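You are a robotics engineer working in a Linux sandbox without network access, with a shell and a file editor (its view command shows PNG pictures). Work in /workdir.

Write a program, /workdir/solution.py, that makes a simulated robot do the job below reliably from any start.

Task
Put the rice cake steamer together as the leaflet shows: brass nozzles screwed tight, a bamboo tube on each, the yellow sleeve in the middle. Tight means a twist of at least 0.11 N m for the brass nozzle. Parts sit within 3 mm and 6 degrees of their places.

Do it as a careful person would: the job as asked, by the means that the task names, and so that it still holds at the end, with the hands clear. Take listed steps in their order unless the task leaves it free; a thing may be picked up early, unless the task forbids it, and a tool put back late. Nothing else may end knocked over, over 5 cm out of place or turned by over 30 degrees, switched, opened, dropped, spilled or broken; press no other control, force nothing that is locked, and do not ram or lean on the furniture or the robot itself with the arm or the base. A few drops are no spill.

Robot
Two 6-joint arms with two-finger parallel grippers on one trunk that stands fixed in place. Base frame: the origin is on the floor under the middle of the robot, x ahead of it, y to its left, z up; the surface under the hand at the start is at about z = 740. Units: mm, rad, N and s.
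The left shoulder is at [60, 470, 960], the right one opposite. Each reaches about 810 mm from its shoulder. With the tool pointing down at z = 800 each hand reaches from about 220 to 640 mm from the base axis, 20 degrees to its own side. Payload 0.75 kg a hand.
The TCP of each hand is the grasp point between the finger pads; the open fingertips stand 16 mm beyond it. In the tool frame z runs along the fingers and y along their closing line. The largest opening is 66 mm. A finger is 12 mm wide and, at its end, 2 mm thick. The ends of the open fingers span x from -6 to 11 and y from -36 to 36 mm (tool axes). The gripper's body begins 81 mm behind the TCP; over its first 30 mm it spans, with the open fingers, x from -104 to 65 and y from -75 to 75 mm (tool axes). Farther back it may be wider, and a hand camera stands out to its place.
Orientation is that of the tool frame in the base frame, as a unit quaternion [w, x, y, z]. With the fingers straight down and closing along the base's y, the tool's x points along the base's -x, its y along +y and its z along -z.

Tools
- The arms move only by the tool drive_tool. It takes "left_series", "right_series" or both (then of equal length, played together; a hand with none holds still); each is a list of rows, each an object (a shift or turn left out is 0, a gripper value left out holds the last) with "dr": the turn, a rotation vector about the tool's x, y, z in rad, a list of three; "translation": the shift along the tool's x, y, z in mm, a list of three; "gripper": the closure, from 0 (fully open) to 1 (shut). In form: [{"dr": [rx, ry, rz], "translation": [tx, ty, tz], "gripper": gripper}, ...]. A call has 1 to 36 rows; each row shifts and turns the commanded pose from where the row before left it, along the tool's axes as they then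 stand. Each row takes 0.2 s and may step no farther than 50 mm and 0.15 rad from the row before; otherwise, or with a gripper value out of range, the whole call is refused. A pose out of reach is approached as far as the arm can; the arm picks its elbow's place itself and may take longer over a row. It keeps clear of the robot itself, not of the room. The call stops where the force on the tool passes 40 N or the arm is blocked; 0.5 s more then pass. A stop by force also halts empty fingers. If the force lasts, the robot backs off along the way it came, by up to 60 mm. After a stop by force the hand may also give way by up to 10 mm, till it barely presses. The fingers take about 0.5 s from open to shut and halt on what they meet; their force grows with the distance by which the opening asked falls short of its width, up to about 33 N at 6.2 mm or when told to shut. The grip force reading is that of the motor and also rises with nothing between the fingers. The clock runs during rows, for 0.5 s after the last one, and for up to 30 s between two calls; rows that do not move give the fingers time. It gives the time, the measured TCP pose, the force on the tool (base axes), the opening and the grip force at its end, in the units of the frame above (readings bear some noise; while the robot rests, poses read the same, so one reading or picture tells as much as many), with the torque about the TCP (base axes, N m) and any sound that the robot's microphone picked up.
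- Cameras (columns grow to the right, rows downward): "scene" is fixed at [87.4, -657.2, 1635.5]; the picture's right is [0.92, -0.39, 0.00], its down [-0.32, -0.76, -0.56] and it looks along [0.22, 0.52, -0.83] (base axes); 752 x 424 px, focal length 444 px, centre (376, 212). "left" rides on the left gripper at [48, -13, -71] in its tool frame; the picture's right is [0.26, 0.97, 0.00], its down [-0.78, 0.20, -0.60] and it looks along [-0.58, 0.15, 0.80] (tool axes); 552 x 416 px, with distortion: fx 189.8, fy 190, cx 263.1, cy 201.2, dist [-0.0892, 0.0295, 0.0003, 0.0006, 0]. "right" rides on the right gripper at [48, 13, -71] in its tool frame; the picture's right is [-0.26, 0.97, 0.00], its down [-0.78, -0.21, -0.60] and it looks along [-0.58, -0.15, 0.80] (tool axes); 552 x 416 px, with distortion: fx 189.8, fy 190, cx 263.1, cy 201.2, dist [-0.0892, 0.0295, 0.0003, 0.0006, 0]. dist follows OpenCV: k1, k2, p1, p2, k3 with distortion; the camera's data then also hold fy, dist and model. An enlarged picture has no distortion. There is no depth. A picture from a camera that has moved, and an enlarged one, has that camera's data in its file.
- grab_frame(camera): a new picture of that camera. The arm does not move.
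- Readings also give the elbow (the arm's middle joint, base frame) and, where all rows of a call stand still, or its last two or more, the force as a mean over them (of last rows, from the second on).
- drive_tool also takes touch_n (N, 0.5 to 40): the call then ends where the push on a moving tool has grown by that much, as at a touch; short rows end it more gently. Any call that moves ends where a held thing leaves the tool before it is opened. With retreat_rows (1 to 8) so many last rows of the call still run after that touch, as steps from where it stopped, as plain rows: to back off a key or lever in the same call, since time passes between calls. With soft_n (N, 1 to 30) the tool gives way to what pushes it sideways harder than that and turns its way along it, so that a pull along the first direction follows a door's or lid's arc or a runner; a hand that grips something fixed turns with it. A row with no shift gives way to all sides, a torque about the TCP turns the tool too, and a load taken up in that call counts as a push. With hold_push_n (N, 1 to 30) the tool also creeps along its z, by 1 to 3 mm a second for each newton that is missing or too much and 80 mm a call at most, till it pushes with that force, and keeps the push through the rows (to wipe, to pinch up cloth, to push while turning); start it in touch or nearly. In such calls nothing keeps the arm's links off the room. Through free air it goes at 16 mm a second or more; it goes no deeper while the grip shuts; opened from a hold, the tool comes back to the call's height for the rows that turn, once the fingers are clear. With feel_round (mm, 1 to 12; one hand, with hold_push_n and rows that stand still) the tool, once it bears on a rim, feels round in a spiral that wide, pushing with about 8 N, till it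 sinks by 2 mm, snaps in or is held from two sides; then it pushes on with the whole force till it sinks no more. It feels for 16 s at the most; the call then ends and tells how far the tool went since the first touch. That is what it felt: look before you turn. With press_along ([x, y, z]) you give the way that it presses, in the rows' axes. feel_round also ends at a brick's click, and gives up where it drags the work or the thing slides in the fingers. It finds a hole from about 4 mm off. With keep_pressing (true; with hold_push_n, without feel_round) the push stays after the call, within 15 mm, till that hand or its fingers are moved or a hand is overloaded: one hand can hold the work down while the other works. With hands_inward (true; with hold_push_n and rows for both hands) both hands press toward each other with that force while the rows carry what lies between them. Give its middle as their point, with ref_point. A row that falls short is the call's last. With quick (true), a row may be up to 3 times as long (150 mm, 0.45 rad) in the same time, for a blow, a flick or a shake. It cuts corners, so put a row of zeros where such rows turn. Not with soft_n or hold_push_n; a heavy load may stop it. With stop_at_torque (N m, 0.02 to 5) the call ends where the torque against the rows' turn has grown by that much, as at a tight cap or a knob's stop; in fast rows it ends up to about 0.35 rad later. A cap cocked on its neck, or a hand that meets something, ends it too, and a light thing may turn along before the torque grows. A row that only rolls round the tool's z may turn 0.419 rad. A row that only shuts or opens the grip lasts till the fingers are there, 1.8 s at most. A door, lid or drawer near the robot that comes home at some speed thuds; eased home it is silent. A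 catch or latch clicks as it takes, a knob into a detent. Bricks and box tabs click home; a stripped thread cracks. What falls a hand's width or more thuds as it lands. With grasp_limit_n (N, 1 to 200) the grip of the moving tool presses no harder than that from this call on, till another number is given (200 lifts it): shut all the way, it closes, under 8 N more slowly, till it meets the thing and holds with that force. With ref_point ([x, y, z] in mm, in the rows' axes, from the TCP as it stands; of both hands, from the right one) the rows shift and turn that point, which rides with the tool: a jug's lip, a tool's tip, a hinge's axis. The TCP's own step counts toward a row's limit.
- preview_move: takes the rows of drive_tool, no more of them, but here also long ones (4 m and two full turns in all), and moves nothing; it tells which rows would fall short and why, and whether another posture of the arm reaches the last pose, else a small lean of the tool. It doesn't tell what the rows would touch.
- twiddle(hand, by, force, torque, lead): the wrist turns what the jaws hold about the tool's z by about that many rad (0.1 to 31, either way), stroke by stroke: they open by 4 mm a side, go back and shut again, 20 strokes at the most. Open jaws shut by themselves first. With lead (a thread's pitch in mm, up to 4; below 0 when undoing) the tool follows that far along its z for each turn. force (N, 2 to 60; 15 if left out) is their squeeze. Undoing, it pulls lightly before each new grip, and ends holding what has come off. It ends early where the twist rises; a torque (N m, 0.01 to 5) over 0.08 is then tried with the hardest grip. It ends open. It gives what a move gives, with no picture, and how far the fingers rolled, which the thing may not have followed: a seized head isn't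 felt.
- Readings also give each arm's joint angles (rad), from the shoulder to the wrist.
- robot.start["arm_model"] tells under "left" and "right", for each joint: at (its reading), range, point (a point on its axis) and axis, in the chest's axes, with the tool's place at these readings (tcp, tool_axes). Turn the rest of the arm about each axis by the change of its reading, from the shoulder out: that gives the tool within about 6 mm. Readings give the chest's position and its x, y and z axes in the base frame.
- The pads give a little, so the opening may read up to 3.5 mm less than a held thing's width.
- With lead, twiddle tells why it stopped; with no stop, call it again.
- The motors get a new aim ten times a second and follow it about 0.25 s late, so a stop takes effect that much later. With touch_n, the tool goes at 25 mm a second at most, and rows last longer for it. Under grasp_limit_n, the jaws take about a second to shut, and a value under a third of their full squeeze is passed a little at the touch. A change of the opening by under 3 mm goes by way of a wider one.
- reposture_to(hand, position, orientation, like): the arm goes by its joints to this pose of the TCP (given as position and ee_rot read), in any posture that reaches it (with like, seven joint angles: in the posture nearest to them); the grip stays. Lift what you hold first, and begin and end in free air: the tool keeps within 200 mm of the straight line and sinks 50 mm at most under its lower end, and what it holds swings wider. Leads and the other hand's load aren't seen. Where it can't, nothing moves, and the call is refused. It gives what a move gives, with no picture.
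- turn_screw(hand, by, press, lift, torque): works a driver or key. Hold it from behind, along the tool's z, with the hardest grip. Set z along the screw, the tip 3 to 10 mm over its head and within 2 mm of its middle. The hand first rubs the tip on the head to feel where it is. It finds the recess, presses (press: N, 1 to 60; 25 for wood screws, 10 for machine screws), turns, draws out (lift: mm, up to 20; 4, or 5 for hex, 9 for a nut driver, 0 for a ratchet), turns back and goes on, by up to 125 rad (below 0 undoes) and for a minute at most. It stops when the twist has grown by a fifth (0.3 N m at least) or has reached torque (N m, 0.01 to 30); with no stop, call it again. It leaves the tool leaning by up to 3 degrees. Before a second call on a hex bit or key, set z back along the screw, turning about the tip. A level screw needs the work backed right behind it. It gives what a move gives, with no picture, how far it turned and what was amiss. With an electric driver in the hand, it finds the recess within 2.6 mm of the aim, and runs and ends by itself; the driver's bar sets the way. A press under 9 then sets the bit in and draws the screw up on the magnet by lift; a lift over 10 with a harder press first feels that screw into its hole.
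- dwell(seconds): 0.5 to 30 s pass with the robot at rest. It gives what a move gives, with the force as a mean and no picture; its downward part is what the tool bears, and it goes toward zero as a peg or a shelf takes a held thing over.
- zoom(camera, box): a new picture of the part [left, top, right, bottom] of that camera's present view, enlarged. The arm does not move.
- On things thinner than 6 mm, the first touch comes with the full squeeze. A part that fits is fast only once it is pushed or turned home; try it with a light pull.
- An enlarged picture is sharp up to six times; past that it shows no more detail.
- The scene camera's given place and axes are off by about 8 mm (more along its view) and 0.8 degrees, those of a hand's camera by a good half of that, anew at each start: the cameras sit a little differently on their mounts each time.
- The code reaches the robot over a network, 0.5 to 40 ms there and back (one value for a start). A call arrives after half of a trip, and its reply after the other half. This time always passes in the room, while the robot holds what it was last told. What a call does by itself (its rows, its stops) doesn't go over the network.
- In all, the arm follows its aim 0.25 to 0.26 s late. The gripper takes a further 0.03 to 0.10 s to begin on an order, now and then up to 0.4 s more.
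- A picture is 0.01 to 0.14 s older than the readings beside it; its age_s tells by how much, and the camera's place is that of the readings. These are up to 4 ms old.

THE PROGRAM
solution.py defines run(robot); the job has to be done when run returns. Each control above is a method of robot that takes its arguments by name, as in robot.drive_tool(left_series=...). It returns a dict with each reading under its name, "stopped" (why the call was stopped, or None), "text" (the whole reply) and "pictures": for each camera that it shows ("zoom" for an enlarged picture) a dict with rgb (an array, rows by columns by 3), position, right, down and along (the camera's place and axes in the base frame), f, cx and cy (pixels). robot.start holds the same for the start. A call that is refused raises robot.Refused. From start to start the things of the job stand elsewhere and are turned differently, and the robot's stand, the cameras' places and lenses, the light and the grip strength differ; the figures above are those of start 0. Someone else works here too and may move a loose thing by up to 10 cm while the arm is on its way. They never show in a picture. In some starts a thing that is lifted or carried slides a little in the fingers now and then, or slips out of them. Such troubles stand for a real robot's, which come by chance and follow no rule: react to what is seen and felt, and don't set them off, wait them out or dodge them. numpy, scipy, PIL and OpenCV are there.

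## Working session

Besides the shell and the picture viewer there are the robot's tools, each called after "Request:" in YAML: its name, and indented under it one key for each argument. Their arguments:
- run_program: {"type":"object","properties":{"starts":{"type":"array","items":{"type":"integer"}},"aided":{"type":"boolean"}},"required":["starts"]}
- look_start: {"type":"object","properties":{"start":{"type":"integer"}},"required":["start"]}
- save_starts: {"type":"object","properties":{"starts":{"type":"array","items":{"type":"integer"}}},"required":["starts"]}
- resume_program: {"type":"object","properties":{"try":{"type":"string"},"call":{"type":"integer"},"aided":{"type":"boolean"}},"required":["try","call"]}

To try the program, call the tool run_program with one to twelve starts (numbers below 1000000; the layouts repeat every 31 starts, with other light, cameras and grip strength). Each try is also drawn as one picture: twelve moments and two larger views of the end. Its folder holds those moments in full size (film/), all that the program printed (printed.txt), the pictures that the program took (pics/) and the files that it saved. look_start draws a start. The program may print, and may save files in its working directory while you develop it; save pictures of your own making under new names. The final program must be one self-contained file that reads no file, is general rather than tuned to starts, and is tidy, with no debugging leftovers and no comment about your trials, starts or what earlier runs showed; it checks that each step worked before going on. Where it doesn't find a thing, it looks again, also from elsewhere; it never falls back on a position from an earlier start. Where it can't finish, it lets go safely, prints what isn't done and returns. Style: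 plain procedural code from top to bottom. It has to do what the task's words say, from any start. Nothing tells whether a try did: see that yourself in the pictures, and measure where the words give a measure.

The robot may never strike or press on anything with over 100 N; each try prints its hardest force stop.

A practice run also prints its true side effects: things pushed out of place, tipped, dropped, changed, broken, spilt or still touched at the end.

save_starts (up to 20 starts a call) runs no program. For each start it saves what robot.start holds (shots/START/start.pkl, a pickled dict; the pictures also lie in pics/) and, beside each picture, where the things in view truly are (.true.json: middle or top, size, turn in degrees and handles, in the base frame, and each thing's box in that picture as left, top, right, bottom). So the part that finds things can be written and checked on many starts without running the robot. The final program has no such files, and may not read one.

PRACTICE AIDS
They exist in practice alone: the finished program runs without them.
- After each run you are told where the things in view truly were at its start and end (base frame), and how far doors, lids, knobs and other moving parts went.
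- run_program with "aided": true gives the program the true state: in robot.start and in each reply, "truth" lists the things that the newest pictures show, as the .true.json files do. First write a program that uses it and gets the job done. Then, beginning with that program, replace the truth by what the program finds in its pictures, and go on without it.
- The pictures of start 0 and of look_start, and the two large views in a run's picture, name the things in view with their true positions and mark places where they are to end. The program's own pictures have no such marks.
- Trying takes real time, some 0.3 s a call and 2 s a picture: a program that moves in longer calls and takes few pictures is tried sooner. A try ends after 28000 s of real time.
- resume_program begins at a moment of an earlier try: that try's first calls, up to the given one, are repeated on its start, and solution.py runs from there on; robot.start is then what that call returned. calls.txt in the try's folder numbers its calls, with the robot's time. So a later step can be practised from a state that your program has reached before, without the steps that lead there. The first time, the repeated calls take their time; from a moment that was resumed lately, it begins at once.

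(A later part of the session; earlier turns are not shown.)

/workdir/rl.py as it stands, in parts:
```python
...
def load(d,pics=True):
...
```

```bash
cd /workdir; cat src/e_parts.py src/f_find.py
```

```text
# ---------------------------------------------------------------- the things, each from the middle of its foot

TABLE, BOARD, RIM, SKIRT = 740.0, 10.0, 65.0, 8.0
PLATE, STUD_TOP, STUDS, TAB_Y, DISC_TOP = 12.0, 21.1, (-70.0, 0.0, 70.0), 50.9, 12.0


def board_form(half_x, half_y, pegs):
    return shape([loop(half_x, half_y, 1, BOARD)], [(x, 44, 8, BOARD, 23) for x in pegs],
                 [([-half_x, half_y - 6, BOARD], [half_x, half_y, 32])], [([-half_x, -half_y, 0], [half_x, half_y, BOARD])])


FORMS = {
    "boiler": shape([loop(115, 55, 8.5, RIM), loop(113, 53, 6.5, RIM)],
                    blocks=[([115, -21.6, 43], [133, 21.6, 48]), ([-133, -21.6, 43], [-115, 21.6, 48])],
                    slabs=[([-115, -55, 0], [115, 55, RIM - 1])]),
    "lid": shape([loop(116.4, 56.8, 9.5, PLATE)] + [ring(r, STUD_TOP, x) for x in STUDS for r in (4.7, 3.3)],
                 [(x, 0, 5.8, PLATE, STUD_TOP - 2) for x in STUDS],
                 [([-17.4, y - 3.5, PLATE], [17.4, y + 3.5, 29]) for y in (-TAB_Y, TAB_Y)],
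                 [([-116, -56, SKIRT], [116, 56, PLATE])]),
    "nozzle": shape([ring(19.9, 0), ring(19.65, DISC_TOP), ring(9, DISC_TOP), ring(7, 35), ring(3.95, 35)],
                    [(0, 0, 19.9, 0, DISC_TOP - 0.2), (0, 0, 9, DISC_TOP, 31)]),
    "tube": shape([ring(r, z) for r in (13.9, 10.3) for z in (0.5, 109.5)], [(0, 0, 14, 0.5, 109.5)]),
    "sleeve": shape([ring(18.2, 0), ring(15, 0), ring(18.2, 55), ring(15, 55)], [(0, 0, 19, 0.5, 54)]),
    "nozzle board": board_form(135, 125, ()),
    "tube board": board_form(110, 110, STUDS),
}
HEIGHT = {"nozzle": 35.0, "tube": 110.0, "sleeve": 55.0}
ROUND_PARTS = [("sleeve", "red"), ("sleeve", "green"), ("sleeve", "yellow")] + 3 * [("tube", "bamboo")] + 3 * [("nozzle", "brass")]


def new_thing(kind, colour=None):
    """stud is the number of the stud that the part has been put on."""
    return Bag(kind=kind, colour=colour, form=FORMS[kind], pose=None, stud=None, tight=False)


def solids(form):
    """The corners of the form's convex pieces."""
    pieces = [np.vstack([ring(radius, z, x, y)[:, :3] for z in (foot, top)]) for x, y, radius, foot, top in form.rods]
    return pieces + [grid(*zip(low, high)) for low, high in form.blocks + form.slabs]


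def corners(thing):
    return apply(thing.pose, np.vstack(solids(thing.form)))


def middle(thing):
    return corners(thing).mean(0)


# ---------------------------------------------------------------- finding the things in many views at once

CELL, LAYER, BORDER = 4.0, 8.0, 50
MAP_X, MAP_Y = np.arange(0, 961, CELL), np.arange(-820, 861, CELL)
COLOURS = ("wood", "bamboo", "brass", "yellow", "red", "green")


def tints(rgb, white):
    """Warmth, redness and brightness, against the grey of the table."""
    r, g, b = np.moveaxis(np.log(rgb + np.float32(5)) - white, -1, 0)
    return (r + g) / 2 - b, r - g, (r + g) / 2


def balance_colours(hand, views):
    """What grey and what wood look like to a hand's camera."""
    points = grid(np.arange(330, 700, 8), np.arange(-450, 600, 8), [TABLE])
    pixels = [(v, project(v, points)[0]) for v in views if v.hand == hand]
    rgb = np.vstack([lookup(v.rgb, u)[lookup(v.usable, u, False)] for v, u in pixels])
    logs = np.log(rgb + np.float32(5))
    grey = logs[np.abs(logs[:, 0] - logs[:, 2]) < 0.35]
    S.arm[hand].white = np.median(grey - grey[:, 1:2], 0) + np.median(grey[:, 1])
    warmth, _, brightness = tints(rgb, S.arm[hand].white)
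    S.arm[hand].wood = np.median(warmth[(warmth > 0.25) & (warmth < 0.65) & (brightness > -0.1)])


def colours(hand, rgb):
    """How well pixels match each of COLOURS, from 0 to 1."""
    warmth, redness, brightness = tints(rgb, S.arm[hand].white)
    warmth = warmth / S.arm[hand].wood

    def band(value, *knees):
        return np.interp(value, knees, (0, 1, 1, 0))

    golden = band(redness, -0.1, 0.03, 0.5, 0.65)
    return np.stack([band(warmth, 0.45, 0.7, 1.35, 1.7) * band(brightness, -0.9, -0.4, 8, 9) * (redness > -0.1),
                     band(warmth, 1.15, 1.4, 2.2, 2.9) * band(redness - 0.11 * warmth, -0.2, -0.1, 0.05, 0.1),
                     band(warmth, 1.4, 2.0, 4.0, 6.0) * golden, band(warmth, 2.2, 2.9, 20, 21) * golden,
                     band(redness, 0.45, 0.65, 8, 9), band(redness, -9, -8, -0.3, -0.15)], -1)


def overlay(views, z, sample):
    """The weighted mean of what the views show in a level plane."""
    points = grid(MAP_X, MAP_Y, [z]).reshape(len(MAP_X), len(MAP_Y), 3)
    total, weights = None, np.full(points.shape[:2] + (1,), 0.05, np.float32)
    for view in views:
        x, y, _ = place(view.camera)
        near = tuple(slice(*np.searchsorted(axis, [c - 360, c + 360])) for axis, c in ((MAP_X, x + 120), (MAP_Y, y)))
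        pixels = project(view, points[near])[0].astype(np.float32)
        weight = lookup(view.usable, pixels, False) * (250 / length(points[near] - place(view.camera)).clip(200)) ** 3
        values = sample(view, pixels) * weight[..., None].astype(np.float32)
        total = np.zeros(points.shape[:2] + values.shape[2:], values.dtype) if total is None else total
        total[near] += values
        weights[near] += weight[..., None]
    return total / weights


def colour_maps(views, top):
    """For each height up to top, in steps of LAYER: how well each of COLOURS shows there."""
    classes = {id(view): (255 * colours(view.hand, view.rgb)).astype(np.uint8) for view in views}
    return np.array([overlay(views, z, lambda view, pixels: lookup(classes[id(view)], pixels)).astype(np.uint8)
                     for z in np.arange(TABLE + LAYER, top, LAYER)])


def edge_map(views, z):
    """The edges in a level plane, as complex numbers with twice the direction across them."""
    def sample(view, pixels):
        fine = cv2.resize(pixels, None, fx=2, fy=2)
        gx, gy = (cv2.remap(g, fine, None, cv2.INTER_LINEAR).astype(np.float32) for g in (view.gx, view.gy))
        du, dv = np.moveaxis(cv2.Sobel(fine, -1, 0, 1) + np.complex64(1j) * cv2.Sobel(fine, -1, 1, 0), -1, 0)[..., None]
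        doubled = ((gx * du + gy * dv) ** 2).sum(2) / (np.abs(du * dv.conj()) + 1e-6)[..., 0]
        doubled /= np.abs(doubled) + np.float32(1.5 * view.faint) ** 2
        return cv2.GaussianBlur(np.dstack([doubled.real, doubled.imag]), (0, 0), 1.4)[::2, ::2]

    return overlay(views, z, sample) @ [1, 1j]


def moved(image, offset):
    """The inner part of a map, as seen from an offset."""
    i, j = BORDER + int(round(offset[0] / CELL)), BORDER + int(round(offset[1] / CELL))
    return image[i:i + len(MAP_X) - 2 * BORDER, j:j + len(MAP_Y) - 2 * BORDER]


def peaks(scores, poses, count, apart):
    """The best scores and poses, given a map of scores for each pose at the origin."""
    scores = np.array(scores, np.float32)
    best, which, found = scores.max(0), scores.argmax(0), []
    x, y = MAP_X[BORDER:-BORDER, None], MAP_Y[None, BORDER:-BORDER]
    for _ in range(count):
        i, j = np.unravel_index(best.argmax(), best.shape)
        found.append((best[i, j], at([x[i, 0], y[0, j], 0]) @ poses[which[i, j]]))
        best[np.hypot(x - x[i, 0], y - y[0, j]) < apart] = -9
    return found


def best_first(results):
    return sorted(results, key=lambda result: -result[0])


def flat_guesses(views, wood, kind, feet):
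    """Poses at which the outer edge of a boiler, a lid or a board shows."""
    rim, found = FORMS[kind].lines[0], []
    rim = rim[np.abs(rim[:, 3:5]).max(1) > 0.99999][::3]
    for foot in feet:
        edges = edge_map(views, foot + rim[0, 2])
        poses, scores = at(foot * Z) @ about(Z, np.radians(np.arange(0, 180, 3))), []
        for T in poses:
            facing = (edges * np.exp(-2j * yaw_of(T))).real.astype(np.float32)
            score = sum(moved(facing, p) * float(ty**2 - tx**2) for p, (tx, ty) in zip(apply(T, rim[:, :3]), rim[:, 3:5]))
            if "board" in kind:
                score += sum(moved(wood, 0.94 * p) - moved(wood, 1.08 * p) for p in apply(T, rim[:, :3]))
            scores.append(score / len(rim))
        found += peaks(scores, poses, 8, 35)
    return [T for _, T in best_first(found)]


def resting_poses(kind, tilts, yaws):
    """A round part over the origin, tilted and turned, with its lowest point at height 0."""
    poses = np.array([about(Z, np.radians(yaw)) @ about(Y, np.radians(tilt)) @ at(-HEIGHT[kind] / 3 * Z)
                      for tilt in tilts for yaw in (yaws if tilt % 180 else [0])])
    return at(-apply(poses, np.vstack(solids(FORMS[kind])))[..., 2:].min(1) * Z) @ poses


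def round_guesses(layers, kind, feet, count):
    """Poses at which a round part is filled with its colour, but not what lies beside it."""
    def rings(grow, beyond):
        return np.vstack([ring(radius + grow, z)[::4, :3] for _, _, radius, foot, top in FORMS[kind].rods
                          for z in np.linspace(foot - beyond, top + beyond, int((top - foot) / 16) + 2)])

    def mean_at(points):
        heights = np.clip(np.rint((points[:, 2] - TABLE) / LAYER).astype(int) - 1, 0, len(layers) - 1)
        return sum(moved(layers[k], p) for k, p in zip(heights, points)) / len(points)

    found = []
    for foot in feet:
        for tilt in (0,) if kind == "nozzle" else (0, 90):
            poses, scores = at(foot * Z) @ resting_poses(kind, [tilt], range(0, 180, 12)), []
            for T in poses:
                hull = cv2.convexHull(apply(T, np.vstack(solids(FORMS[kind])))[:, :2].astype(np.float32))
                beside = [p for p in apply(T, np.vstack([rings(8, -3), rings(-4, 9)]))
                          if cv2.pointPolygonTest(hull, p[:2].tolist(), True) < -5]
                scores.append(mean_at(apply(T, rings(-4, -3))) - 0.6 * mean_at(np.array(beside)))
            found += peaks(scores, poses, count, 26)
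    return best_first(found)


def nearest(views, p, count):
    """The views that show a point best."""
    shown = [v for v in views if lookup(v.usable, project(v, p[None])[0], False)[0]]
    return sorted(shown, key=lambda v: length(place(v.camera) - p))[:count]


def best_fit(views, kind, poses, tilt, others):
    """The share and the pose of the best fit near any of the guessed poses."""
    views = nearest(views, apply(poses[0], np.vstack(solids(FORMS[kind]))).mean(0), 6 if kind in HEIGHT else 10)
    across = np.arange(-12, 13, 3)
    poses = scan(views, FORMS[kind], poses, grid(across, across, (-8, -4, 0, 4, 8)), 3, others)
    fits = [fit(views, FORMS[kind], T, (4, 4, 4), tilt, (4, 3, 2, 1.5), others) for T in poses]
    return best_first((share, T) for T, share, _ in fits)[0]


def clashes(kind, T, others):
    """Whether a round part would share its place with another thing."""
    core = apply(T, grid((-6, 0, 6), (-6, 0, 6), np.linspace(5, HEIGHT[kind] - 5, 8)))
    return any(inside(o.form, apply(inverse(o.pose), core)).any() for o in others)


def find_flat(views, wood, thing, feet, others):
    kind, results = thing.kind, [(0, None)]
    guesses = flat_guesses(views, wood, kind, feet)
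    rivals = [o for o in others if ("board" in o.kind) == ("board" in kind)]
    guesses = [T for T in guesses if place(T)[2] > TABLE + 30 or all(length(place(T) - place(o.pose)) > 110 for o in rivals)]
    for T in guesses[:3]:
        if "board" in kind:
            poses = T @ about(Z, np.radians((0, 180) if kind == "nozzle board" else (0, 90, 180, 270)))
        else:
            poses = T @ about(X, np.array((0, -0.1, 0.1) if kind == "lid" else (0,)))
        results.append(best_fit(views, kind, poses, (4, 4, 3) if kind == "lid" else (0, 0, 3), others))
    thing.share, thing.pose = best_first(results)[0]


def fit_nozzle(views, guess, others):
    """A nozzle may stand, lean on an edge, or lie."""
    share, T = best_fit(views, "nozzle", [guess], (4, 4, 0), others)
    for tilts, step, enough in (((11, 21), 45, 0.55), ((90, 119, 180), 24, 0.3)):
        if share < enough:
            poses = at(place(guess) - 3 * Z) @ resting_poses("nozzle", tilts, range(0, 360, step))
            share, T = best_first([(share, T), best_fit(views, "nozzle", poses, (8, 8, 8), others)])[0]
    return share, T


def find_round(views, painted, things, feet, others):
    """Find the loose round parts. The surest guesses take their places first."""
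    results, others = [], list(others)
    for thing in things:
        thing.pose, thing.share = None, 0
    for kind, colour in dict.fromkeys((t.kind, t.colour) for t in things):
        wanted = [t for t in things if t.colour == colour]
        layers = painted[..., COLOURS.index(colour)] / np.float32(255)
        for filled, guess in round_guesses(layers, kind, feet, 3 * len(wanted) + 1):
            if filled < 0.12 or clashes(kind, guess, others):
                continue
            if kind == "nozzle":
                share, T = fit_nozzle(views, guess, others)
            else:
                share, T = best_fit(views, kind, [guess], (4, 4, 8 * (tilt_of(guess) > 1)), others)
            results.append((share * filled**0.3, share, T, wanted))
            thing = next((t for t in wanted if t.pose is None), None)
            if share > 0.4 and not clashes(kind, T, others):
                thing.pose, thing.share = T, share
                others.append(thing)
                if thing is wanted[-1]:
                    break
    for _, share, T, wanted in best_first(results):
        thing = next((t for t in wanted if t.pose is None), None)
        if thing and not clashes(thing.kind, T, others):
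            thing.pose, thing.share = T, share
            others.append(thing)
```

```bash
cd /workdir; for f in exp.py dev.py off.py t_find.py jba.py xlib.py old/exp.py rl.py par.sh build.sh t_tab.py t_lay.py mont.py; do echo "#### $f"; cat $f; done
```

```text
#### exp.py
SURVEY = [(250, 180, 1020, -20, 0), (340, 70, 960, -35, 0), (455, 30, 960, -25, 25), (470, 170, 990, 15, 20), (570, 300, 960, -85, 5),
          (450, 330, 950, -20, 25), (470, 470, 960, 10, 20), (330, 480, 980, 25, 5), (330, 330, 950, -50, 5), (250, 470, 1050, 0, 0)]
def run(robot):
    S.robot=Logged(robot);S.reply=robot.start
    S.arm={h:Bag(offsets=np.zeros(6)) for h in SIDE}
    for h in SIDE: forget_aim(h)
    def go(h,x,y,z,hd,ln):
        drive(h,swing_path(h,joints(h),backward(h,pointing([x,y*SIDE[h],z],np.radians(hd*SIDE[h]),np.radians(ln)))))
    go('right',*SURVEY[-1])
    for h in SIDE:
        for p in SURVEY:
            go(h,*p);S.reply=S.robot.dwell(seconds=.5);S.robot.grab_frame(camera=h)
#### dev.py


import pickle as _pk, time as _tm
np.set_printoptions(suppress=True,precision=2,linewidth=200)
class Logged:
    def __init__(s,robot):
        s.r=robot;s.start=robot.start;s.Refused=robot.Refused;s.n=0;s.truth=robot.start.get('truth');s.f=open('log.pkl','wb');s.put('start',{},robot.start)
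    def put(s,name,k,r):
        r=dict(r)
        r['pictures']={c:{**p,'rgb':cv2.imencode('.png',p['rgb'],[cv2.IMWRITE_PNG_COMPRESSION,1])[1]} for c,p in r.get('pictures',{}).items()}
        _pk.dump((name,k,r),s.f);s.f.flush()
    def __getattr__(s,name):
        def f(**k):
            r=getattr(s.r,name)(**k);s.n+=1;s.put(name,k,r)
            if r.get('pictures') and 'truth' in r: s.truth=r['truth']
            return r
        return f
def checkpoint(name):
    _pk.dump({k:v for k,v in vars(S).items() if k not in('robot','reply','views')},open(name+'.pkl','wb'));print('checkpoint',name,S.robot.n+getattr(S,'n0',0))
def restore(robot,path):
    vars(S).update(_pk.load(open('/workdir/runs/'+path+'.pkl','rb')));S.robot=Logged(robot);S.reply=robot.start
def sketch(view,items,name,others=()):
    a=view.rgb.copy()
    for form,T in items:
        p,t=visible_edges(view,form,T,others)
        for u in project(view,p)[0]: cv2.circle(a,tuple(int(v*16) for v in u),12,(255,0,255),-1,cv2.LINE_AA,4)
    cv2.imwrite(f'd{S.robot.n:04d}_{name}.png',a[...,::-1])
def pp(T): return f"{np.round(T[:3,3],1)} z{np.round(np.degrees(T[:2,2]),1)} yaw{np.degrees(np.arctan2(T[1,0],T[0,0])):.1f}"
#### off.py
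import glob,json,pickle,sys,time
for _f in sorted(glob.glob('/workdir/src/*.py')): exec(compile(open(_f).read(),_f,'exec'))
from rl import load
from mont import mont
np.set_printoptions(suppress=True,precision=2,linewidth=200)
D=np.radians
SV=[0,1,2,4,5,6,7,8,9,11,14,15]
def draw(view,items,k=1.0,others=(),gam=1):
    a=cv2.resize((255*(view.rgb/255)**gam).astype(np.uint8),None,fx=k,fy=k,interpolation=cv2.INTER_CUBIC)
    a[cv2.resize(view.usable.astype(np.uint8),a.shape[1::-1])==0]//=2
    for form,T in items:
        p,t=visible_edges(view,form,T,others)
        for u in project(view,p)[0]: cv2.circle(a,tuple(int(v*16) for v in (u+.5)*k-.5),14,(255,0,255),-1,cv2.LINE_AA,4)
    return a
def truth(s):
    th={}
    for c in ['scene','left','right']:
        for t in json.load(open(f'/workdir/shots/{s}/pics/000_{c}.true.json'))['things']: th[(t['name'],tuple(t['centre']))]=t
    out=list(th.values());nb={4:(507,288,-84),6:(420,385,-93),7:(477,439,-84)}.get(s)
    if nb: out.append(dict(name='nozzle board',centre=[*nb[:2],756],yaw=nb[2],tilt=0,foot_top_z=[740,772]))
    return out
def surveyed(d,n=10,cal=True):
    L=load(d);S.arm={};S.reply=L[0][2];raw={h:[] for h in SIDE}
    for nm,k,r in L:
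        if 'left_opening' in r: S.reply=r
        if nm=='grab_frame' and k['camera'] in SIDE: raw[k['camera']].append((S.reply,r['pictures'][k['camera']]))
    views=[]
    for h in SIDE:
        Ms=[]
        for S.reply,c in raw[h][:n]: Ms.append(inverse(read_pose(h))@given_pose(c))
        M=frame(Rotation.from_matrix([m[:3,:3] for m in Ms]).mean().as_matrix(),np.mean(Ms,0)[:3,3])
        S.arm[h]=Bag(offsets=np.zeros(6),given_mount=M,mount=find_mount(h,[c for _,c in raw[h][:n]],M))
        for S.reply,c in raw[h][:n]: views.append(hand_view(h,c))
    return views,calibrate(views) if cal else None
def cal(s):
    S.arm,views,spots=pickle.load(open(f'sv{s}.pkl','rb'))
    for v in views:
        w=make_view({'rgb':v.rgb,'f':1,'cx':0,'cy':0},None,None,None);v.gx,v.gy,v.faint=w.gx,w.gy,w.faint
    return views,spots
def save(s,views,spots):
    pickle.dump((S.arm,[Bag(**{k:x for k,x in vars(v).items() if k not in('gx','gy')}) for v in views],spots),open(f'sv{s}.pkl','wb'))
def pp(T): return f"{np.round(T[:3,3],1)} z{np.round(np.degrees(T[:2,2]),1)} yaw{np.degrees(np.arctan2(T[1,0],T[0,0])):.1f}"
#### t_find.py
exec(open('off.py').read())
for s in map(int,sys.argv[1:]):
    views,spots=cal(s);t0=time.time();ts=[]
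    for h in SIDE: balance_colours(h,views)
    painted=colour_maps(views,865);wood=painted[0,...,0]/np.float32(255);known=[];ts.append(time.time()-t0)
    for kind,feet in (('boiler',[TABLE]),('lid',[TABLE,TABLE+10]),('nozzle board',[TABLE]),('tube board',[TABLE])):
        t=new_thing(kind);find_flat(views,wood,t,feet,list(known));known.append(t);S.boiler=known[0]
    ts.append(time.time()-t0);boards=known[2:];known=known[:2];th=[new_thing(*kc) for kc in ROUND_PARTS]
    find_round(views,painted,th,[TABLE+5],known);known+=[t for t in th if t.pose is not None]
    ts.append(time.time()-t0);out=[]
    tr=truth(s);es=[]
    for t in known+boards:
        c=[u for u in tr if u['name'].endswith(t.kind) and (t.colour or '') in u['name']]
        m=apply(t.pose,HEIGHT.get(t.kind,0)/2*Z);u=min(c,key=lambda u:length(m[:2]-u['centre'][:2]));es.append((t,u,m[:2]-u['centre'][:2]))
    e0=np.median([e for _,_,e in es],0)
    for t,u,e in es:
        dy=(np.degrees(yaw_of(t.pose))-u['yaw']+90*(1+('board' in t.kind)))%(180*(1+('board' in t.kind)))-90*(1+('board' in t.kind))
        bad=length(e-e0)>6 or abs(np.degrees(tilt_of(t.pose))-u['tilt'])>6 or (t.kind not in HEIGHT and abs(dy)>3)
        out.append(f"{t.kind[0]}{t.share*100:.0f}"+(f"[BAD {t.kind} {pp(t.pose)} true {u['centre']} {u['yaw']} {u['tilt']}]" if bad else f"(T{np.degrees(tilt_of(t.pose)):.0f}/{u['tilt']})" if u['tilt'] else ''))
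    print(s,np.round(ts),len(known),' '.join(out),flush=True)
#### jba.py
exec(open('off.py').read())
def old_views(d):
    L=pickle.load(open(f'runs/{d}/log.pkl','rb'));views=[]
    for h,S.reply,p in L:
        if h in SIDE: views.append(hand_view(h,list(p['pictures'].values())[0]))
    return views
def things_of(s):
    out=[]
    for t in truth(s):
        k=t['name'].split()[-1]
        if k in FORMS and not t['tilt']: out.append(Bag(kind=k,form=FORMS[k],pose=at(*t['centre'][:2],t['foot_top_z'][0],yaw=t['yaw'])))
    for t in out: t.true=t.pose.copy()
    return out
def grav(h,q):
    # gravity torque on joints 2,3,5 (N m), rough
    a=q[1];b=q[1]+q[2];T=forward(h,q);r=turn(-SIDE[h]*q[0]*Z)[:,0];zz=T[:3,2]@r
    e=(59.55*np.cos(a)+300*np.sin(a))/1000;w=.3*np.sin(b)
    return np.array([9.81*(.8*e/2+.7*(e+w/2)+.9*(e+w+.09*zz)),9.81*(.7*w/2+.9*(w+.09*zz)),9.81*.9*.09*zz])
def jba(views,things,extra=False,xy=5.,zs=.3,reaches=(8,6,4,3,2,1.5,1.2,1,1),dims=False,verbose=True):
    NP=15;sp=np.r_[np.radians([.6,1,1,3,3,3]),[.5,.5,.8],np.radians([.3]*3),np.radians([.3,.5,1])*(1 if extra else 1e-4)]
    x={h:np.r_[S.arm[h].offsets,np.zeros(9)] for h in SIDE}
    def cam(v,y):
        q=v.joints+y[:6];q[[1,2,4]]+=y[12:]*(grav(v.hand,v.joints)-[6.5,3.4,0]);M=S.arm[v.hand].mount
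        return forward(v.hand,q)@frame(turn(y[9:12])@M[:3,:3],M[:3,3]+y[6:9])
    n=2*NP+4*len(things);firm=np.r_[1/sp**2,1/sp**2,np.concatenate([1/np.array([xy,xy,zs,.03 if t.kind in('lid','boiler') else 1e-6])**2 for t in things])]
    for reach in reaches:
        rows=[];tag=[]
        for i,v in enumerate(views):
            y=x[v.hand];C=v.camera=cam(v,y);k0=NP*(v.hand=='right')
            Jc=np.array([np.r_[(c[:3,3]-C[:3,3]),turn_vector(c[:3,:3]@C[:3,:3].T)]/1e-5 for c in (cam(v,y+1e-5*e) for e in np.eye(NP))]).T
            for j,t in enumerate(things):
                if np.linalg.norm(C[:3,3]-t.pose[:3,3])>400: continue
                P,tg=visible_edges(v,t.form,t.pose,[o for o in things if o is not t])
                if len(P)<20: continue
                off,clear,pull,scale=match_edges(v,P,tg,reach);J=np.zeros((len(P),n));Jv=-np.c_[pull,np.cross(P-C[:3,3],pull)]
                J[:,k0:k0+NP]=Jv@Jc;J[:,2*NP+4*j:2*NP+4*j+4]=np.c_[pull,np.cross(P-t.pose[:3,3],pull)[:,2]]
                rows.append(np.c_[off,clear,scale,0*off+i,0*off+j,Jv,J])
        R=np.vstack(rows);off,clear,scale,J=R[:,0],R[:,1],R[:,2],R[:,11:];spr=np.hypot(.3,.4/scale)
        away=np.r_[x['left'],x['right'],np.concatenate([np.r_[t.pose[:3,3]-t.true[:3,3],turn_vector(t.pose[:3,:3]@t.true[:3,:3].T)[2]] for t in things])];st=np.zeros(n)
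        for lo in (.6,.4,.25,.25):
            w=clear/(1+((off-J@st)/np.maximum(lo*reach,spr))**2)**2/spr**2/10;H=J.T@(J*w[:,None])+np.diag(firm);st=np.linalg.solve(H,J.T@(w*off)-firm*away)
        x['left']+=st[:NP];x['right']+=st[NP:2*NP]
        for t,s in zip(things,st[2*NP:].reshape(-1,4)): t.pose=frame(turn(s[3]*Z)@t.pose[:3,:3],t.pose[:3,3]+s[:3])
    res=off-J@st;share=clear*np.exp(-.5*(res/(1.3*spr))**2);sd=np.sqrt(np.diag(np.linalg.inv(H)))
    for v in views: v.camera=cam(v,x[v.hand])
    print('share',share.mean().round(3),len(res))
    if verbose:
      for k,h in enumerate(SIDE): print(h,np.degrees(x[h][:6]),x[h][6:9],np.degrees(x[h][9:]),'\n  sd',np.degrees(sd[k*NP:k*NP+6]),sd[k*NP+6:k*NP+9],np.degrees(sd[k*NP+9:k*NP+15]))
      for j,t in enumerate(things): print('   ',t.kind,t.true[:3,3],t.pose[:3,3]-t.true[:3,3],share[R[:,4]==j].mean().round(2) if (R[:,4]==j).any() else '')
    return x,R,w,res
if __name__=='__main__':
    views,more,spots=cal(0);del views,more
    views=old_views('004_start0')
    for extra in (0,1):
        th=things_of(0);x,R,w,res=jba(views,th,extra,zs=3)
#### xlib.py
D=np.radians
park=lambda h:frame(pointing(0),[260,SIDE[h]*480,1060])
def begin(robot):
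    S.robot=robot=Logged(robot);S.reply=robot.start
    S.arm={h:Bag(offsets=np.zeros(6),band=JOINT_BAND.copy()) for h in SIDE}
    for h in SIDE: forget_aim(h)
    swing('right',park('right'));views=[];S.true={}
    for h,s in SIDE.items():
        raw=[]
        for x,y,z,hd,ln in ((340,80,960,-35,0),(455,40,960,-25,25),(440,200,990,15,25),(450,330,940,-20,25),(460,470,960,5,20),(330,480,980,20,5),(330,330,950,-50,5),(340,190,1000,25,0)):
            swing(h,frame(pointing(D(hd*s),D(ln)),[x,y*s,z]))
            raw.append((S.reply,robot.grab_frame(camera=h)['pictures'][h]))
            for t in robot.truth or []: S.true[t['name'],tuple(t['centre'])]=t
        swing(h,park(h));last=S.reply;Ms=[]
        for S.reply,c in raw: Ms.append(inverse(read_pose(h))@given_pose(c))
        M=frame(Rotation.from_matrix([m[:3,:3] for m in Ms]).mean().as_matrix(),np.mean(Ms,0)[:3,3])
        S.arm[h].given_mount=M;S.arm[h].mount=find_mount(h,[c for _,c in raw],M)
        for S.reply,c in raw: views.append(hand_view(h,c))
        S.reply=last
    S.spots=calibrate(views);S.things=[]
    for t in S.true.values():
        k=t['name'].split()[-1]
        if k in FORMS:
            T=frame(turn(D(t['yaw'])*Z),[*t['centre'][:2],t['foot_top_z'][0]])
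            T,sh,n=fit([v for v in views if np.linalg.norm(v.camera[:3,3]-T[:3,3])<450],FORMS[k],T,(8,8,3),(0,0,2*(k in('lid','boiler'))),(8,6,4,3,2,1.2,1))
            S.things.append(Bag(kind=k,name=t['name'],form=FORMS[k],pose=T))
def find(name,p=None):
    c=[t for t in S.things if name in t.name]
    return c[0] if p is None else min(c,key=lambda t:np.linalg.norm(t.pose[:2,3]-p))
def look(h,points=None):
    rest()
    if points is None: return hand_view(h,S.robot.grab_frame(camera=h)['pictures'][h])
    v=Bag(camera=tool(h)@S.arm[h].mount,**S.lens[h]);u=project(v,points)[0]
    c=(u.min(0)+u.max(0))/2;half=min(max(((u.max(0)-u.min(0))/2+12)/[276,208]),1);half=max(half,1/6)*np.array([276,208])
    c=np.clip(c,half,[552,416]-half)
    return hand_view(h,S.robot.zoom(camera=h,box=[int(a) for a in np.r_[c-half,c+half]])['pictures']['zoom'])
def lenses():
    S.lens={}
    for h in SIDE:
        v=make_view(S.robot.grab_frame(camera=h)['pictures'][h],None,h,66);S.lens[h]=dict(f=v.f,centre=v.centre,lens=v.lens)
def cloud(*ts): return np.vstack([apply(t.pose,np.vstack(t.form.lines)[:,:3]) for t in ts])
def measure(h,t,shift=(4,4,3),tilt=(0,0,0),v=None,others=(),reaches=(6,4,3,2,1.2,.8,.6)):
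    v=v or look(h,cloud(t));old=t.pose
    t.pose,sh,n=fit([v],t.form,t.pose,shift,tilt,reaches,others)
    sketch(v,[(t.form,t.pose)],t.kind,others);print(' meas',t.kind,pp(t.pose),'d',np.round(t.pose[:3,3]-old[:3,3],1),round(sh,2),n)
    return v
def back(T,d): return shifted(T,-d*T[:3,2])
def say(h,what=''):
    r=S.reply;print(what,pp(tool(h)),'F',r[h+'_wrist_force'],'M',r[h+'_torque'],'w',r[h+'_opening'],r[h+'_grasp_force'],r['stopped'] or '')
def up(p): return frame(np.eye(3),p)
def pick(h,t,R,z,w,hover=70):
    g=lambda:frame(R,apply(t.pose,z*Z))
    swing(h,shifted(back(g(),hover),[0,0,max(0,930-g()[2,3]-hover)]));line(h,back(g(),hover));measure(h,t,(3,3,2))
    jaws(h,w);line(h,back(g(),28));settle(h,back(g(),28));measure(h,t,(1,1,1),reaches=(2,1.2,.8,.6));line(h,g(),40);settle(h,g());say(h,'at')
    jaws(h,0);say(h,'grip');hold=inverse(tool(h))@t.pose
    line(h,shifted(g(),[0,0,40]),60)
    t.pose=tool(h)@hold;measure(h,t,(1.5,1.5,1.5),(3,3,0),reaches=(3,2,1.2,.8,.6));hold=inverse(tool(h))@t.pose;print('hold',pp(hold))
    return hold
def tr(name,p):
    c=[t for t in S.reply.get('truth') or [] if name in t['name']]
    if not c: return None
    t=min(c,key=lambda t:np.linalg.norm(np.array(t['centre'][:2])-p[:2]));return (t['centre'],t['yaw'],t['tilt'])
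def rollto(h,a,step=.4,**k):
    n=int(np.ceil(abs(a)/step));S.reply=S.robot.drive_tool(**{h+'_series':[{'dr':[0,0,a/n]}]*n+[{}]},**k)
    S.arm[h].aim[5]-=SIDE[h]*a
    if S.reply['stopped']: forget_aim(h)
def reforms():
    for t in S.things: t.form=FORMS[t.kind]
def twist(h): return SIDE[h]*(joints(h)[5]-S.arm[h].aim[5])*7.3-0.07
def trs(*ts):
    out=''
    for t in ts:
        a=tr(t.name,t.pose[:3,3]);out+=f" {a[0]} {a[1]:.0f}"+(f" T{a[2]}" if a[2] else '') if a else ' -'
    return out.replace('.0','')
def rolled(h,T,q6):
    q=backward(h,T);q[5]=q6;return forward(h,q)
#### old/exp.py
def run(robot):
    restore(robot,'016_start2/t');reforms();rest()
    h='left';B=find('boiler');L=find('lid');forget_aim(h);N=find('nozzle',[405,108])
    jaws(h,40);line(h,shifted(tool(h),[0,0,110]));jaws(h,66)
    swing(h,frame(pointing(0),[360,40,960]));v=measure(h,L,(3,3,1),(0,0,1),others=[N]);N.pose=up(apply(L.pose,np.array([-70 if L.pose[1,0]<0 else 70,0,PLATE])));measure(h,N,(1,1,1),v=v,reaches=(2,1.2,.8))
    swing(h,park(h))
    h='right';S.reply=S.robot.reposture_to(hand=h,position=[260,-400,1060],orientation=[0,0,1,0],like=[0.2,-.5,0,2.06,0,1.6,.2]);forget_aim(h);say(h);U=find('tube',[359,-148]);Rd=find('red')
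    def put(t,hold,R,seat,top,under,steps):
        goal=lambda z:frame(R,np.r_[under.pose[:2,3],z]-R@hold[:3,3])
        line(h,shifted(tool(h),[0,0,goal(top+30)[2,3]-tool(h)[2,3]]))
        swing(h,goal(top+30));settle(h,goal(top+12),hold[:3,3])
        t.pose=tool(h)@hold;v=look(h,cloud(under,t));measure(h,t,(1.5,1.5,1.5),(3,3,0),v=v,reaches=(3,2,1.2,.8,.6));measure(h,under,(3,3,1),(0,0,0) if under is N else (2,2,0),v=v,others=[t],reaches=(4,3,2,1.2,.8,.6));hold=inverse(tool(h))@t.pose
        ax=t.pose[:3,2];R=turn(np.cross(ax,Z))@tool(h)[:3,:3]
        if under is not N: under=Bag(pose=up(apply(under.pose,110*Z)))
        settle(h,goal(top+4),hold[:3,3],within=.4)
        for z in steps:
            follow(h,[goal(z)]);p=apply(tool(h),hold[:3,3]);print(round(z),np.round(p-goal(z)[:3,3]-R@hold[:3,3],1),S.reply[h+'_wrist_force'],S.reply[h+'_opening'],trs(t))
        t.pose=tool(h)@hold;look(h);jaws(h,opening(h)+14);look(h);line(h,back(tool(h),70),60);jaws(h,66);measure(h,t,(3,3,5),(3,3,0));print(trs(t,N,L,B))
    hold=pick(h,U,pointing(D(85),D(35)),88,54)
    put(U,hold,pointing(D(57),D(35)),821,844,N,[843,840,836,831,826,822,819,816,813,810])
    checkpoint('tube')
    line(h,shifted(tool(h),[0,0,40]))
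    hold=pick(h,Rd,pointing(D(115),D(45)),40,62)
    put(Rd,hold,pointing(D(50),D(45)),821,931,U,[931,928,925,920,912,900,885,870,855,840,830,823,819])
    swing(h,park(h));checkpoint('sleeve')
#### rl.py
import pickle,cv2,glob,numpy as np
def load(d,pics=True):
    if not d.startswith('runs'): d=glob.glob('runs/'+d+'*')[0] if '_' not in d else 'runs/'+d
    out=[];f=open(d+'/log.pkl','rb')
    while True:
        try: n,k,r=pickle.load(f)
        except (EOFError,pickle.UnpicklingError): break
        if pics:
            for p in r['pictures'].values(): p['rgb']=cv2.imdecode(p['rgb'],1)
        out.append((n,k,r))
    return out
#### par.sh
export OMP_NUM_THREADS=1 OPENBLAS_NUM_THREADS=1 OPENCV_FOR_THREADS_NUM=1
python $1 0 1 2 4 5 6 > a.txt 2>&1 & python $1 7 8 9 11 14 15 > b.txt 2>&1; wait; cat a.txt b.txt
#### build.sh
cd /workdir; cat src/*.py dev.py exp.py > solution.py
#### t_tab.py
import pickle,json,numpy as np
for s in range(16):
    th={}
    for c in ['scene','left','right']:
        for t in json.load(open(f'shots/{s}/pics/000_{c}.true.json'))['things']:
            th[(t['name'],tuple(t['centre']))]=t
    out=[]
    for k,t in sorted(th.items()):
        n={'bamboo tube':'T','brass nozzle':'N','green rattan sleeve':'G','red rattan sleeve':'R','yellow rattan sleeve':'Y','steamer boiler':'B','steamer lid':'L','steamer leaflet':'leaf','tube board':'tb','nozzle board':'nb'}[t['name']]
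        out.append(f"{n}({t['centre'][0]:.0f},{t['centre'][1]:.0f},{t['centre'][2]:.0f}"+(f" y{t['yaw']:.0f}" if n in('B','L','leaf') or t['tilt'] else '')+(f" TILT{t['tilt']}" if t['tilt'] else '')+')')
    print(s,' '.join(out))
d=pickle.load(open(f'shots/3/start.pkl','rb'))
print(d.keys())
for s in range(16):
    d=pickle.load(open(f'shots/{s}/start.pkl','rb'))
    p=d['pictures']
    print(s,d['arm_model']['left']['point'][1],p['scene']['f'],p['scene']['rgb'].shape,p['left']['f'],p['left']['cx'],p['left']['cy'],p['left']['dist'],p['right']['f'],p['right']['cx'])
#### t_lay.py
exec(open('off.py').read())
ims=[]
for s in range(16):
    a=np.full((400,520,3),255,np.uint8);P=lambda p:(int(260-p[1]*.42),int(420-p[0]*.45*.42/.45*1.0-30))
    for h in SIDE: cv2.circle(a,P(shoulder(h)),int(595*.42),(200,200,255),1)
    th=truth(s);th.sort(key=lambda t:'board' not in t['name'])
    for t in th:
        c=np.array(t['centre'][:2]);n=t['name']
        col={'bamboo':(190,160,60),'brass':(255,120,0),'green':(0,150,0),'red':(220,0,0),'yellow':(240,220,0)}.get(n.split()[0])
        if col and t['tilt']<80: cv2.circle(a,P(c),int(t['size'][1]/2*.42)+1,col,-1);continue
        R=turn(np.radians(t['yaw'])*Z)[:2,:2];q=np.array([[1,1],[1,-1],[-1,-1],[-1,1]])*np.array(t['size'][:2])/2@R.T+c
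        cv2.fillPoly(a,[np.array([P(p) for p in q])],col or {'steamer boiler':(90,90,90),'steamer lid':(170,170,200),'steamer leaflet':(220,220,220)}.get(n,(235,210,170)))
    cv2.putText(a,str(s),(5,25),0,.9,(0,0,0),2);cv2.rectangle(a,(0,0),(519,399),(0,0,0));ims.append(a[:330])
mont(ims,4,'m.png',.9)
#### mont.py
import sys,numpy as np
from PIL import Image
def mont(files,cols,out,scale=1.0):
    ims=[Image.open(f).convert('RGB') if isinstance(f,str) else Image.fromarray(f) for f in files]
    ims=[i.resize((int(i.width*scale),int(i.height*scale)),Image.LANCZOS) for i in ims]
    w=max(i.width for i in ims);h=max(i.height for i in ims)
    M=Image.new('RGB',(w*cols,h*((len(ims)+cols-1)//cols)))
    for k,i in enumerate(ims): M.paste(i,(k%cols*w,k//cols*h))
    M.save(out)
if __name__=='__main__':
    mont(sys.argv[3:],int(sys.argv[1]),'/workdir/m.png',float(sys.argv[2]))
```

View /workdir/start0/pics/000_scene.png

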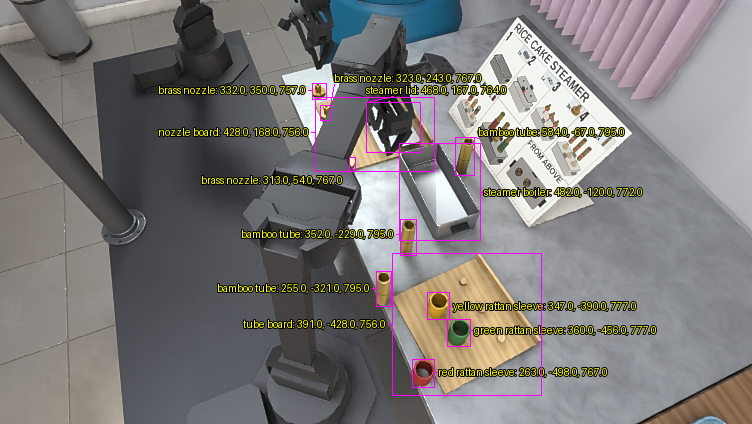

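```bash
cd /workdir; python t_lay.py; python t_tab.py | head -16
```

```text
0 T(255,-321,795) T(352,-229,795) T(584,-67,795) N(313,54,767) N(323,243,767) N(332,350,757) G(360,-456,777) nb(428,168,756) R(263,-498,767) B(482,-120,772 y-92) L(468,167,764 y-91) tb(391,-428,756) Y(347,-390,777)
1 T(388,-288,805) T(501,-90,754 y-156 TILT90) T(591,-113,795) N(309,190,757) N(313,265,757) N(331,467,763 y-163 TILT20) G(329,-208,767) nb(464,329,756) R(439,-155,777) B(476,26,772 y-8) leaf(771,2,873 y-102) L(504,327,764 y-93) tb(460,-255,756) Y(527,-408,767)
2 T(307,-293,805) T(359,-148,805) T(476,-253,805) N(273,273,757) N(332,418,767) N(586,182,757) G(555,-220,767) nb(445,366,756) R(316,-223,777) B(451,20,772 y-32) L(485,368,764 y-87) tb(403,-242,756) Y(373,-407,767)
3 T(311,-167,805) T(538,-207,795) T(588,50,795) N(315,-97,757) N(329,24,757) N(359,354,767) G(470,-411,767) nb(465,320,756) R(281,-303,767) B(439,24,772 y-94) leaf(750,19,873 y-82) L(505,319,764 y-91) tb(410,-255,756) Y(396,-335,777)
4 T(463,-166,795) T(480,-314,805) T(676,-218,795) N(378,137,762 y-132 TILT16) N(398,306,767) N(401,425,764 y128 TILT23) G(493,-439,767) R(442,-94,767) B(567,34,772 y-179) L(547,293,764 y-84) tb(510,-305,756) Y(379,-270,767)
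5 T(325,-100,795) T(371,-172,805) T(450,28,795) N(313,243,762 y77 TILT18) N(347,509,757) N(392,50,757) G(453,-298,777) nb(471,349,756) R(435,-445,759 y173 TILT90) B(568,14,772 y-88) L(516,410,764 y-90) tb(466,-273,756) Y(337,-293,767)
6 T(273,-15,795) T(452,-335,795) T(535,-234,795) N(275,409,757) N(288,106,757) N(301,286,767) G(395,-359,767) R(492,-121,777) B(436,77,772 y-85) L(383,534,761 y175 TILT6) tb(410,-205,756) Y(576,-90,767)
7 T(313,-108,795) T(377,-123,805) T(510,-323,795) N(329,247,757) N(342,541,767) N(393,456,767) G(422,-202,777) R(418,-12,767) B(594,137,772 y-91) L(517,443,764 y-84) tb(444,-141,756) Y(352,161,767)
8 T(304,-342,805) T(339,-505,754 y-180 TILT90) T(396,28,795) N(312,318,763 y179 TILT21) N(348,259,767) N(374,166,767) G(347,-143,767) nb(455,307,756) R(552,-231,767) B(504,-15,772 y-85) L(494,313,764 y-81) tb(397,-324,756) Y(384,-383,777)
9 T(401,-326,805) T(413,-158,805) T(461,-242,805) N(323,376,757) N(337,228,757) N(416,157,757) G(424,-99,767) nb(485,339,756) R(601,-278,767) B(571,13,772 y-98) L(525,339,764 y-91) tb(460,-255,756) Y(333,-102,759 y-151 TILT90)
10 T(302,-432,795) T(356,-232,805) T(451,-442,795) N(303,99,757) N(314,330,767) N(328,20,757) G(282,-122,767) nb(393,303,756) R(262,-241,777) B(441,-40,772 y-86) leaf(689,23,873 y-79) L(432,296,764 y-100) tb(360,-305,756) Y(423,-353,777)
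11 T(316,-185,795) T(396,-312,805) T(398,-262,805) N(358,149,767) N(415,267,767) N(452,366,763 y14 TILT21) G(427,-373,777) nb(491,202,756) R(318,-354,767) B(506,-101,772 y24) L(530,192,764 y-104) tb(455,-346,756) Y(588,-345,767)
12 T(296,-139,795) T(309,37,795) T(556,-295,795) N(270,409,757) N(362,-97,757) N(362,435,757) G(286,-438,767) nb(419,267,756) R(437,-447,767) B(499,-30,772 y-93) leaf(733,-84,873 y-90) L(459,266,764 y-91) tb(410,-305,756) Y(469,-263,777)
13 T(332,-100,795) T(449,-273,805) T(589,-294,795) N(326,125,757) N(392,257,767) N(415,6,757) G(532,-453,777) nb(497,219,756) R(586,-362,767) B(513,-132,772 y-11) L(536,211,764 y-101) tb(456,-354,756) Y(353,-431,777)
14 T(353,-292,795) T(356,-138,805) T(631,102,795) N(322,562,757) N(391,223,757) N(442,114,757) G(502,-89,777) nb(492,457,756) R(313,-59,767) B(540,125,772 y-90) leaf(802,88,873 y-80) L(532,459,764 y-88) tb(455,-159,756) Y(501,-325,767)
15 T(447,-345,805) T(533,-421,805) T(620,-245,795) N(325,227,762 y-83 TILT15) N(396,339,767) N(412,-123,757) G(392,-204,767) nb(478,233,756) R(352,-436,777) B(505,-13,772 y-4) L(517,223,764 y-105) tb(460,-355,756) Y(595,-397,767)Traceback (most recent call last):
  File "/workdir/t_lay.py", line 11, in <module>
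    R=turn(np.radians(t['yaw'])*Z)[:2,:2];q=np.array([[1,1],[1,-1],[-1,-1],[-1,1]])*np.array(t['size'][:2])/2@R.T+c
                                                                                             ~^^^^^^^^
KeyError: 'size'
```

View /workdir/m.png

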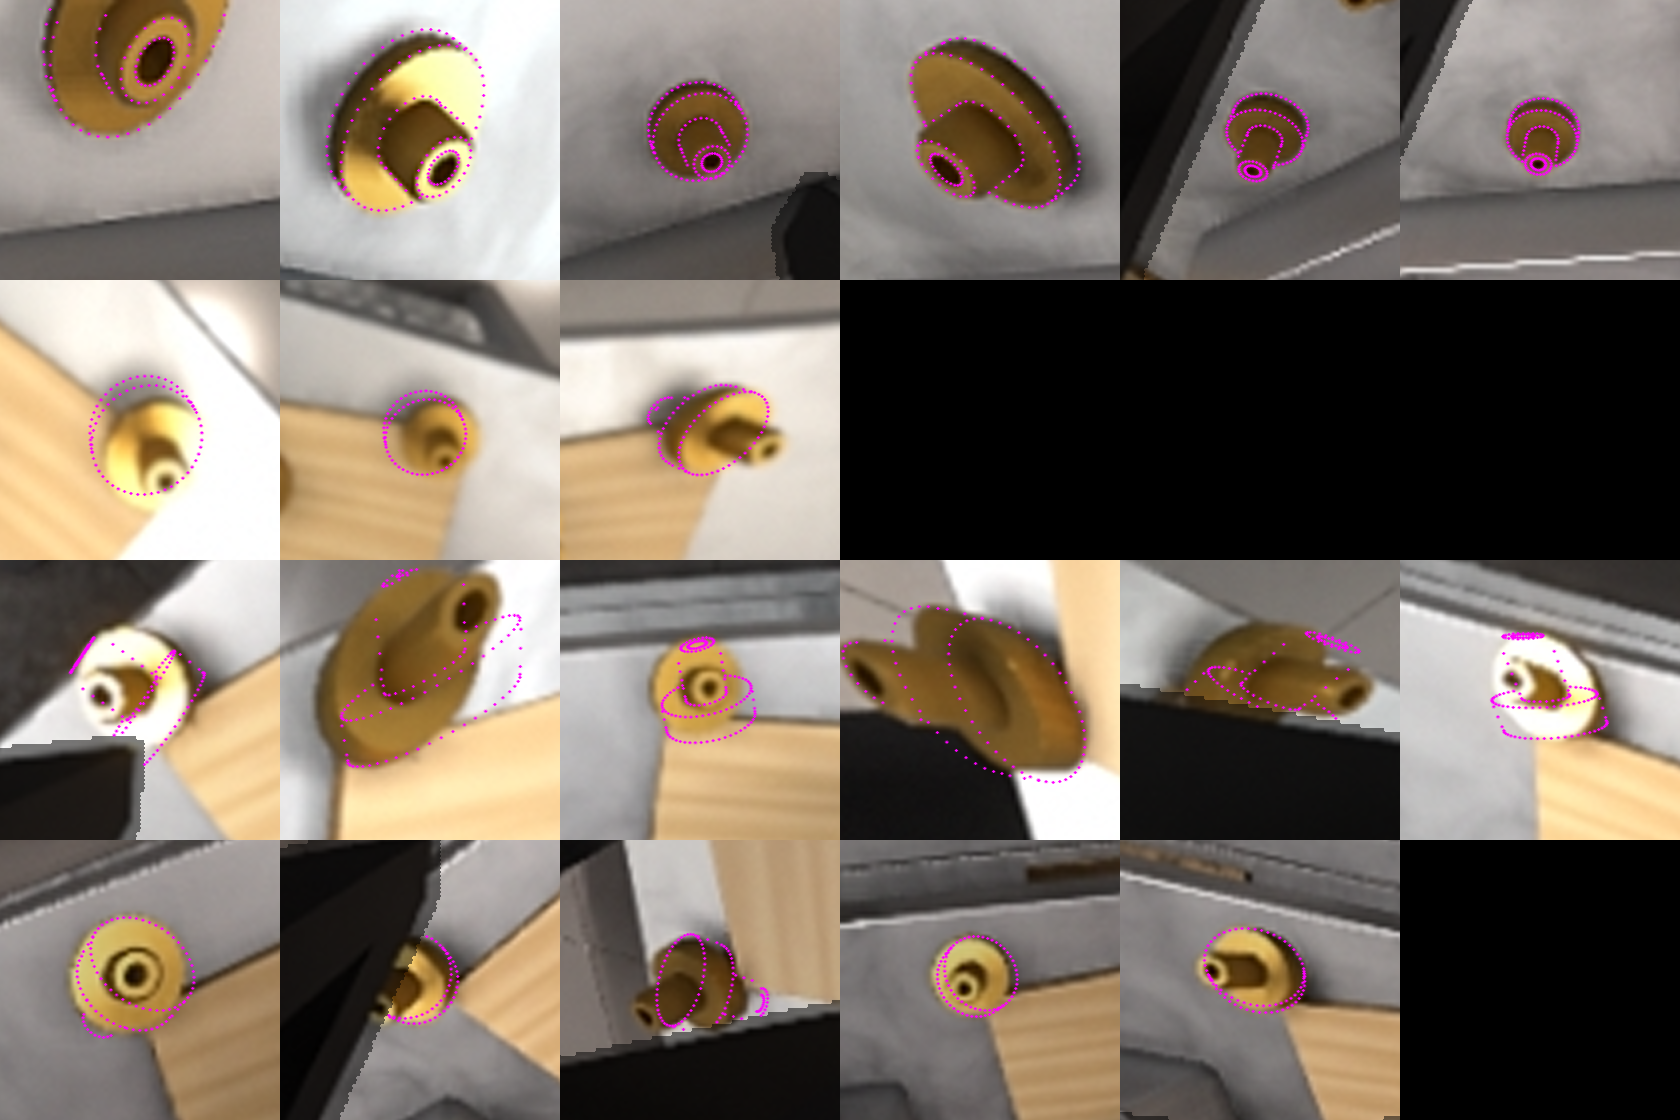

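```bash
cd /workdir; sed -i "s/yaw=nb\[2\],tilt=0,/yaw=nb[2],tilt=0,size=[270,250,32],/" off.py; sed -i 's/int(595\*.42)/int(574*.42)/' t_lay.py; python t_lay.py; python - <<'E'
import json
print(json.dumps(json.load(open('/workdir/shots/0/pics/000_scene.true.json')))[:2500])
E
```

```text
{"time_s": 0.0, "things": [{"name": "steamer boiler", "centre": [482.0, -120.0, 772.0], "size": [266.0, 110.0, 65.0], "yaw": -92.0, "tilt": 0, "foot_top_z": [740.0, 805.0], "box": [399, 143, 480, 240]}, {"name": "steamer lid", "centre": [468.0, 167.0, 764.0], "size": [232.0, 112.0, 29.0], "yaw": -91.0, "tilt": 0, "foot_top_z": [750.0, 779.0], "box": [366, 102, 420, 152]}, {"name": "bamboo tube", "centre": [584.0, -67.0, 795.0], "size": [29.0, 28.0, 110.0], "yaw": -109.0, "tilt": 0, "foot_top_z": [740.0, 850.0], "box": [455, 137, 474, 175]}, {"name": "red rattan sleeve", "centre": [263.0, -498.0, 767.0], "size": [38.0, 38.0, 55.0], "yaw": 151.0, "tilt": 0, "foot_top_z": [740.0, 795.0], "box": [412, 359, 434, 387]}, {"name": "bamboo tube", "centre": [255.0, -321.0, 795.0], "size": [29.0, 28.0, 110.0], "yaw": 163.0, "tilt": 0, "foot_top_z": [740.0, 850.0], "box": [376, 271, 391, 306]}, {"name": "yellow rattan sleeve", "centre": [347.0, -390.0, 777.0], "size": [38.0, 38.0, 55.0], "yaw": 43.0, "tilt": 0, "foot_top_z": [750.0, 805.0], "box": [427, 292, 449, 319]}, {"name": "bamboo tube", "centre": [352.0, -229.0, 795.0], "size": [29.0, 28.0, 110.0], "yaw": 83.0, "tilt": 0, "foot_top_z": [740.0, 850.0], "box": [400, 219, 416, 255]}, {"name": "green rattan sleeve", "centre": [360.0, -456.0, 777.0], "size": [38.0, 38.0, 55.0], "yaw": -171.0, "tilt": 0, "foot_top_z": [750.0, 805.0], "box": [447, 319, 470, 346]}, {"name": "brass nozzle", "centre": [332.0, 350.0, 757.0], "size": [40.0, 38.0, 35.0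], "yaw": 132.0, "tilt": 0, "foot_top_z": [740.0, 775.0], "box": [312, 83, 326, 99]}, {"name": "brass nozzle", "centre": [313.0, 54.0, 767.0], "size": [40.0, 38.0, 35.0], "yaw": -86.0, "tilt": 0, "foot_top_z": [750.0, 785.0], "box": [349, 157, 355, 169]}, {"name": "brass nozzle", "centre": [323.0, 243.0, 767.0], "size": [40.0, 38.0, 35.0], "yaw": -180.0, "tilt": 0, "foot_top_z": [750.0, 785.0], "box": [320, 105, 330, 120]}, {"name": "nozzle board", "centre": [428.0, 168.0, 756.0], "size": [270.0, 250.0, 32.0], "yaw": -91.0, "tilt": 0, "foot_top_z": [740.0, 772.0], "box": [315, 97, 434, 171]}, {"name": "tube board", "centre": [391.0, -428.0, 756.0], "size": [220.0, 220.0, 32.0], "yaw": -86.0, "tilt": 0, "foot_top_z": [740.0, 772.0], "box": [392, 253, 541, 395]}]}
```

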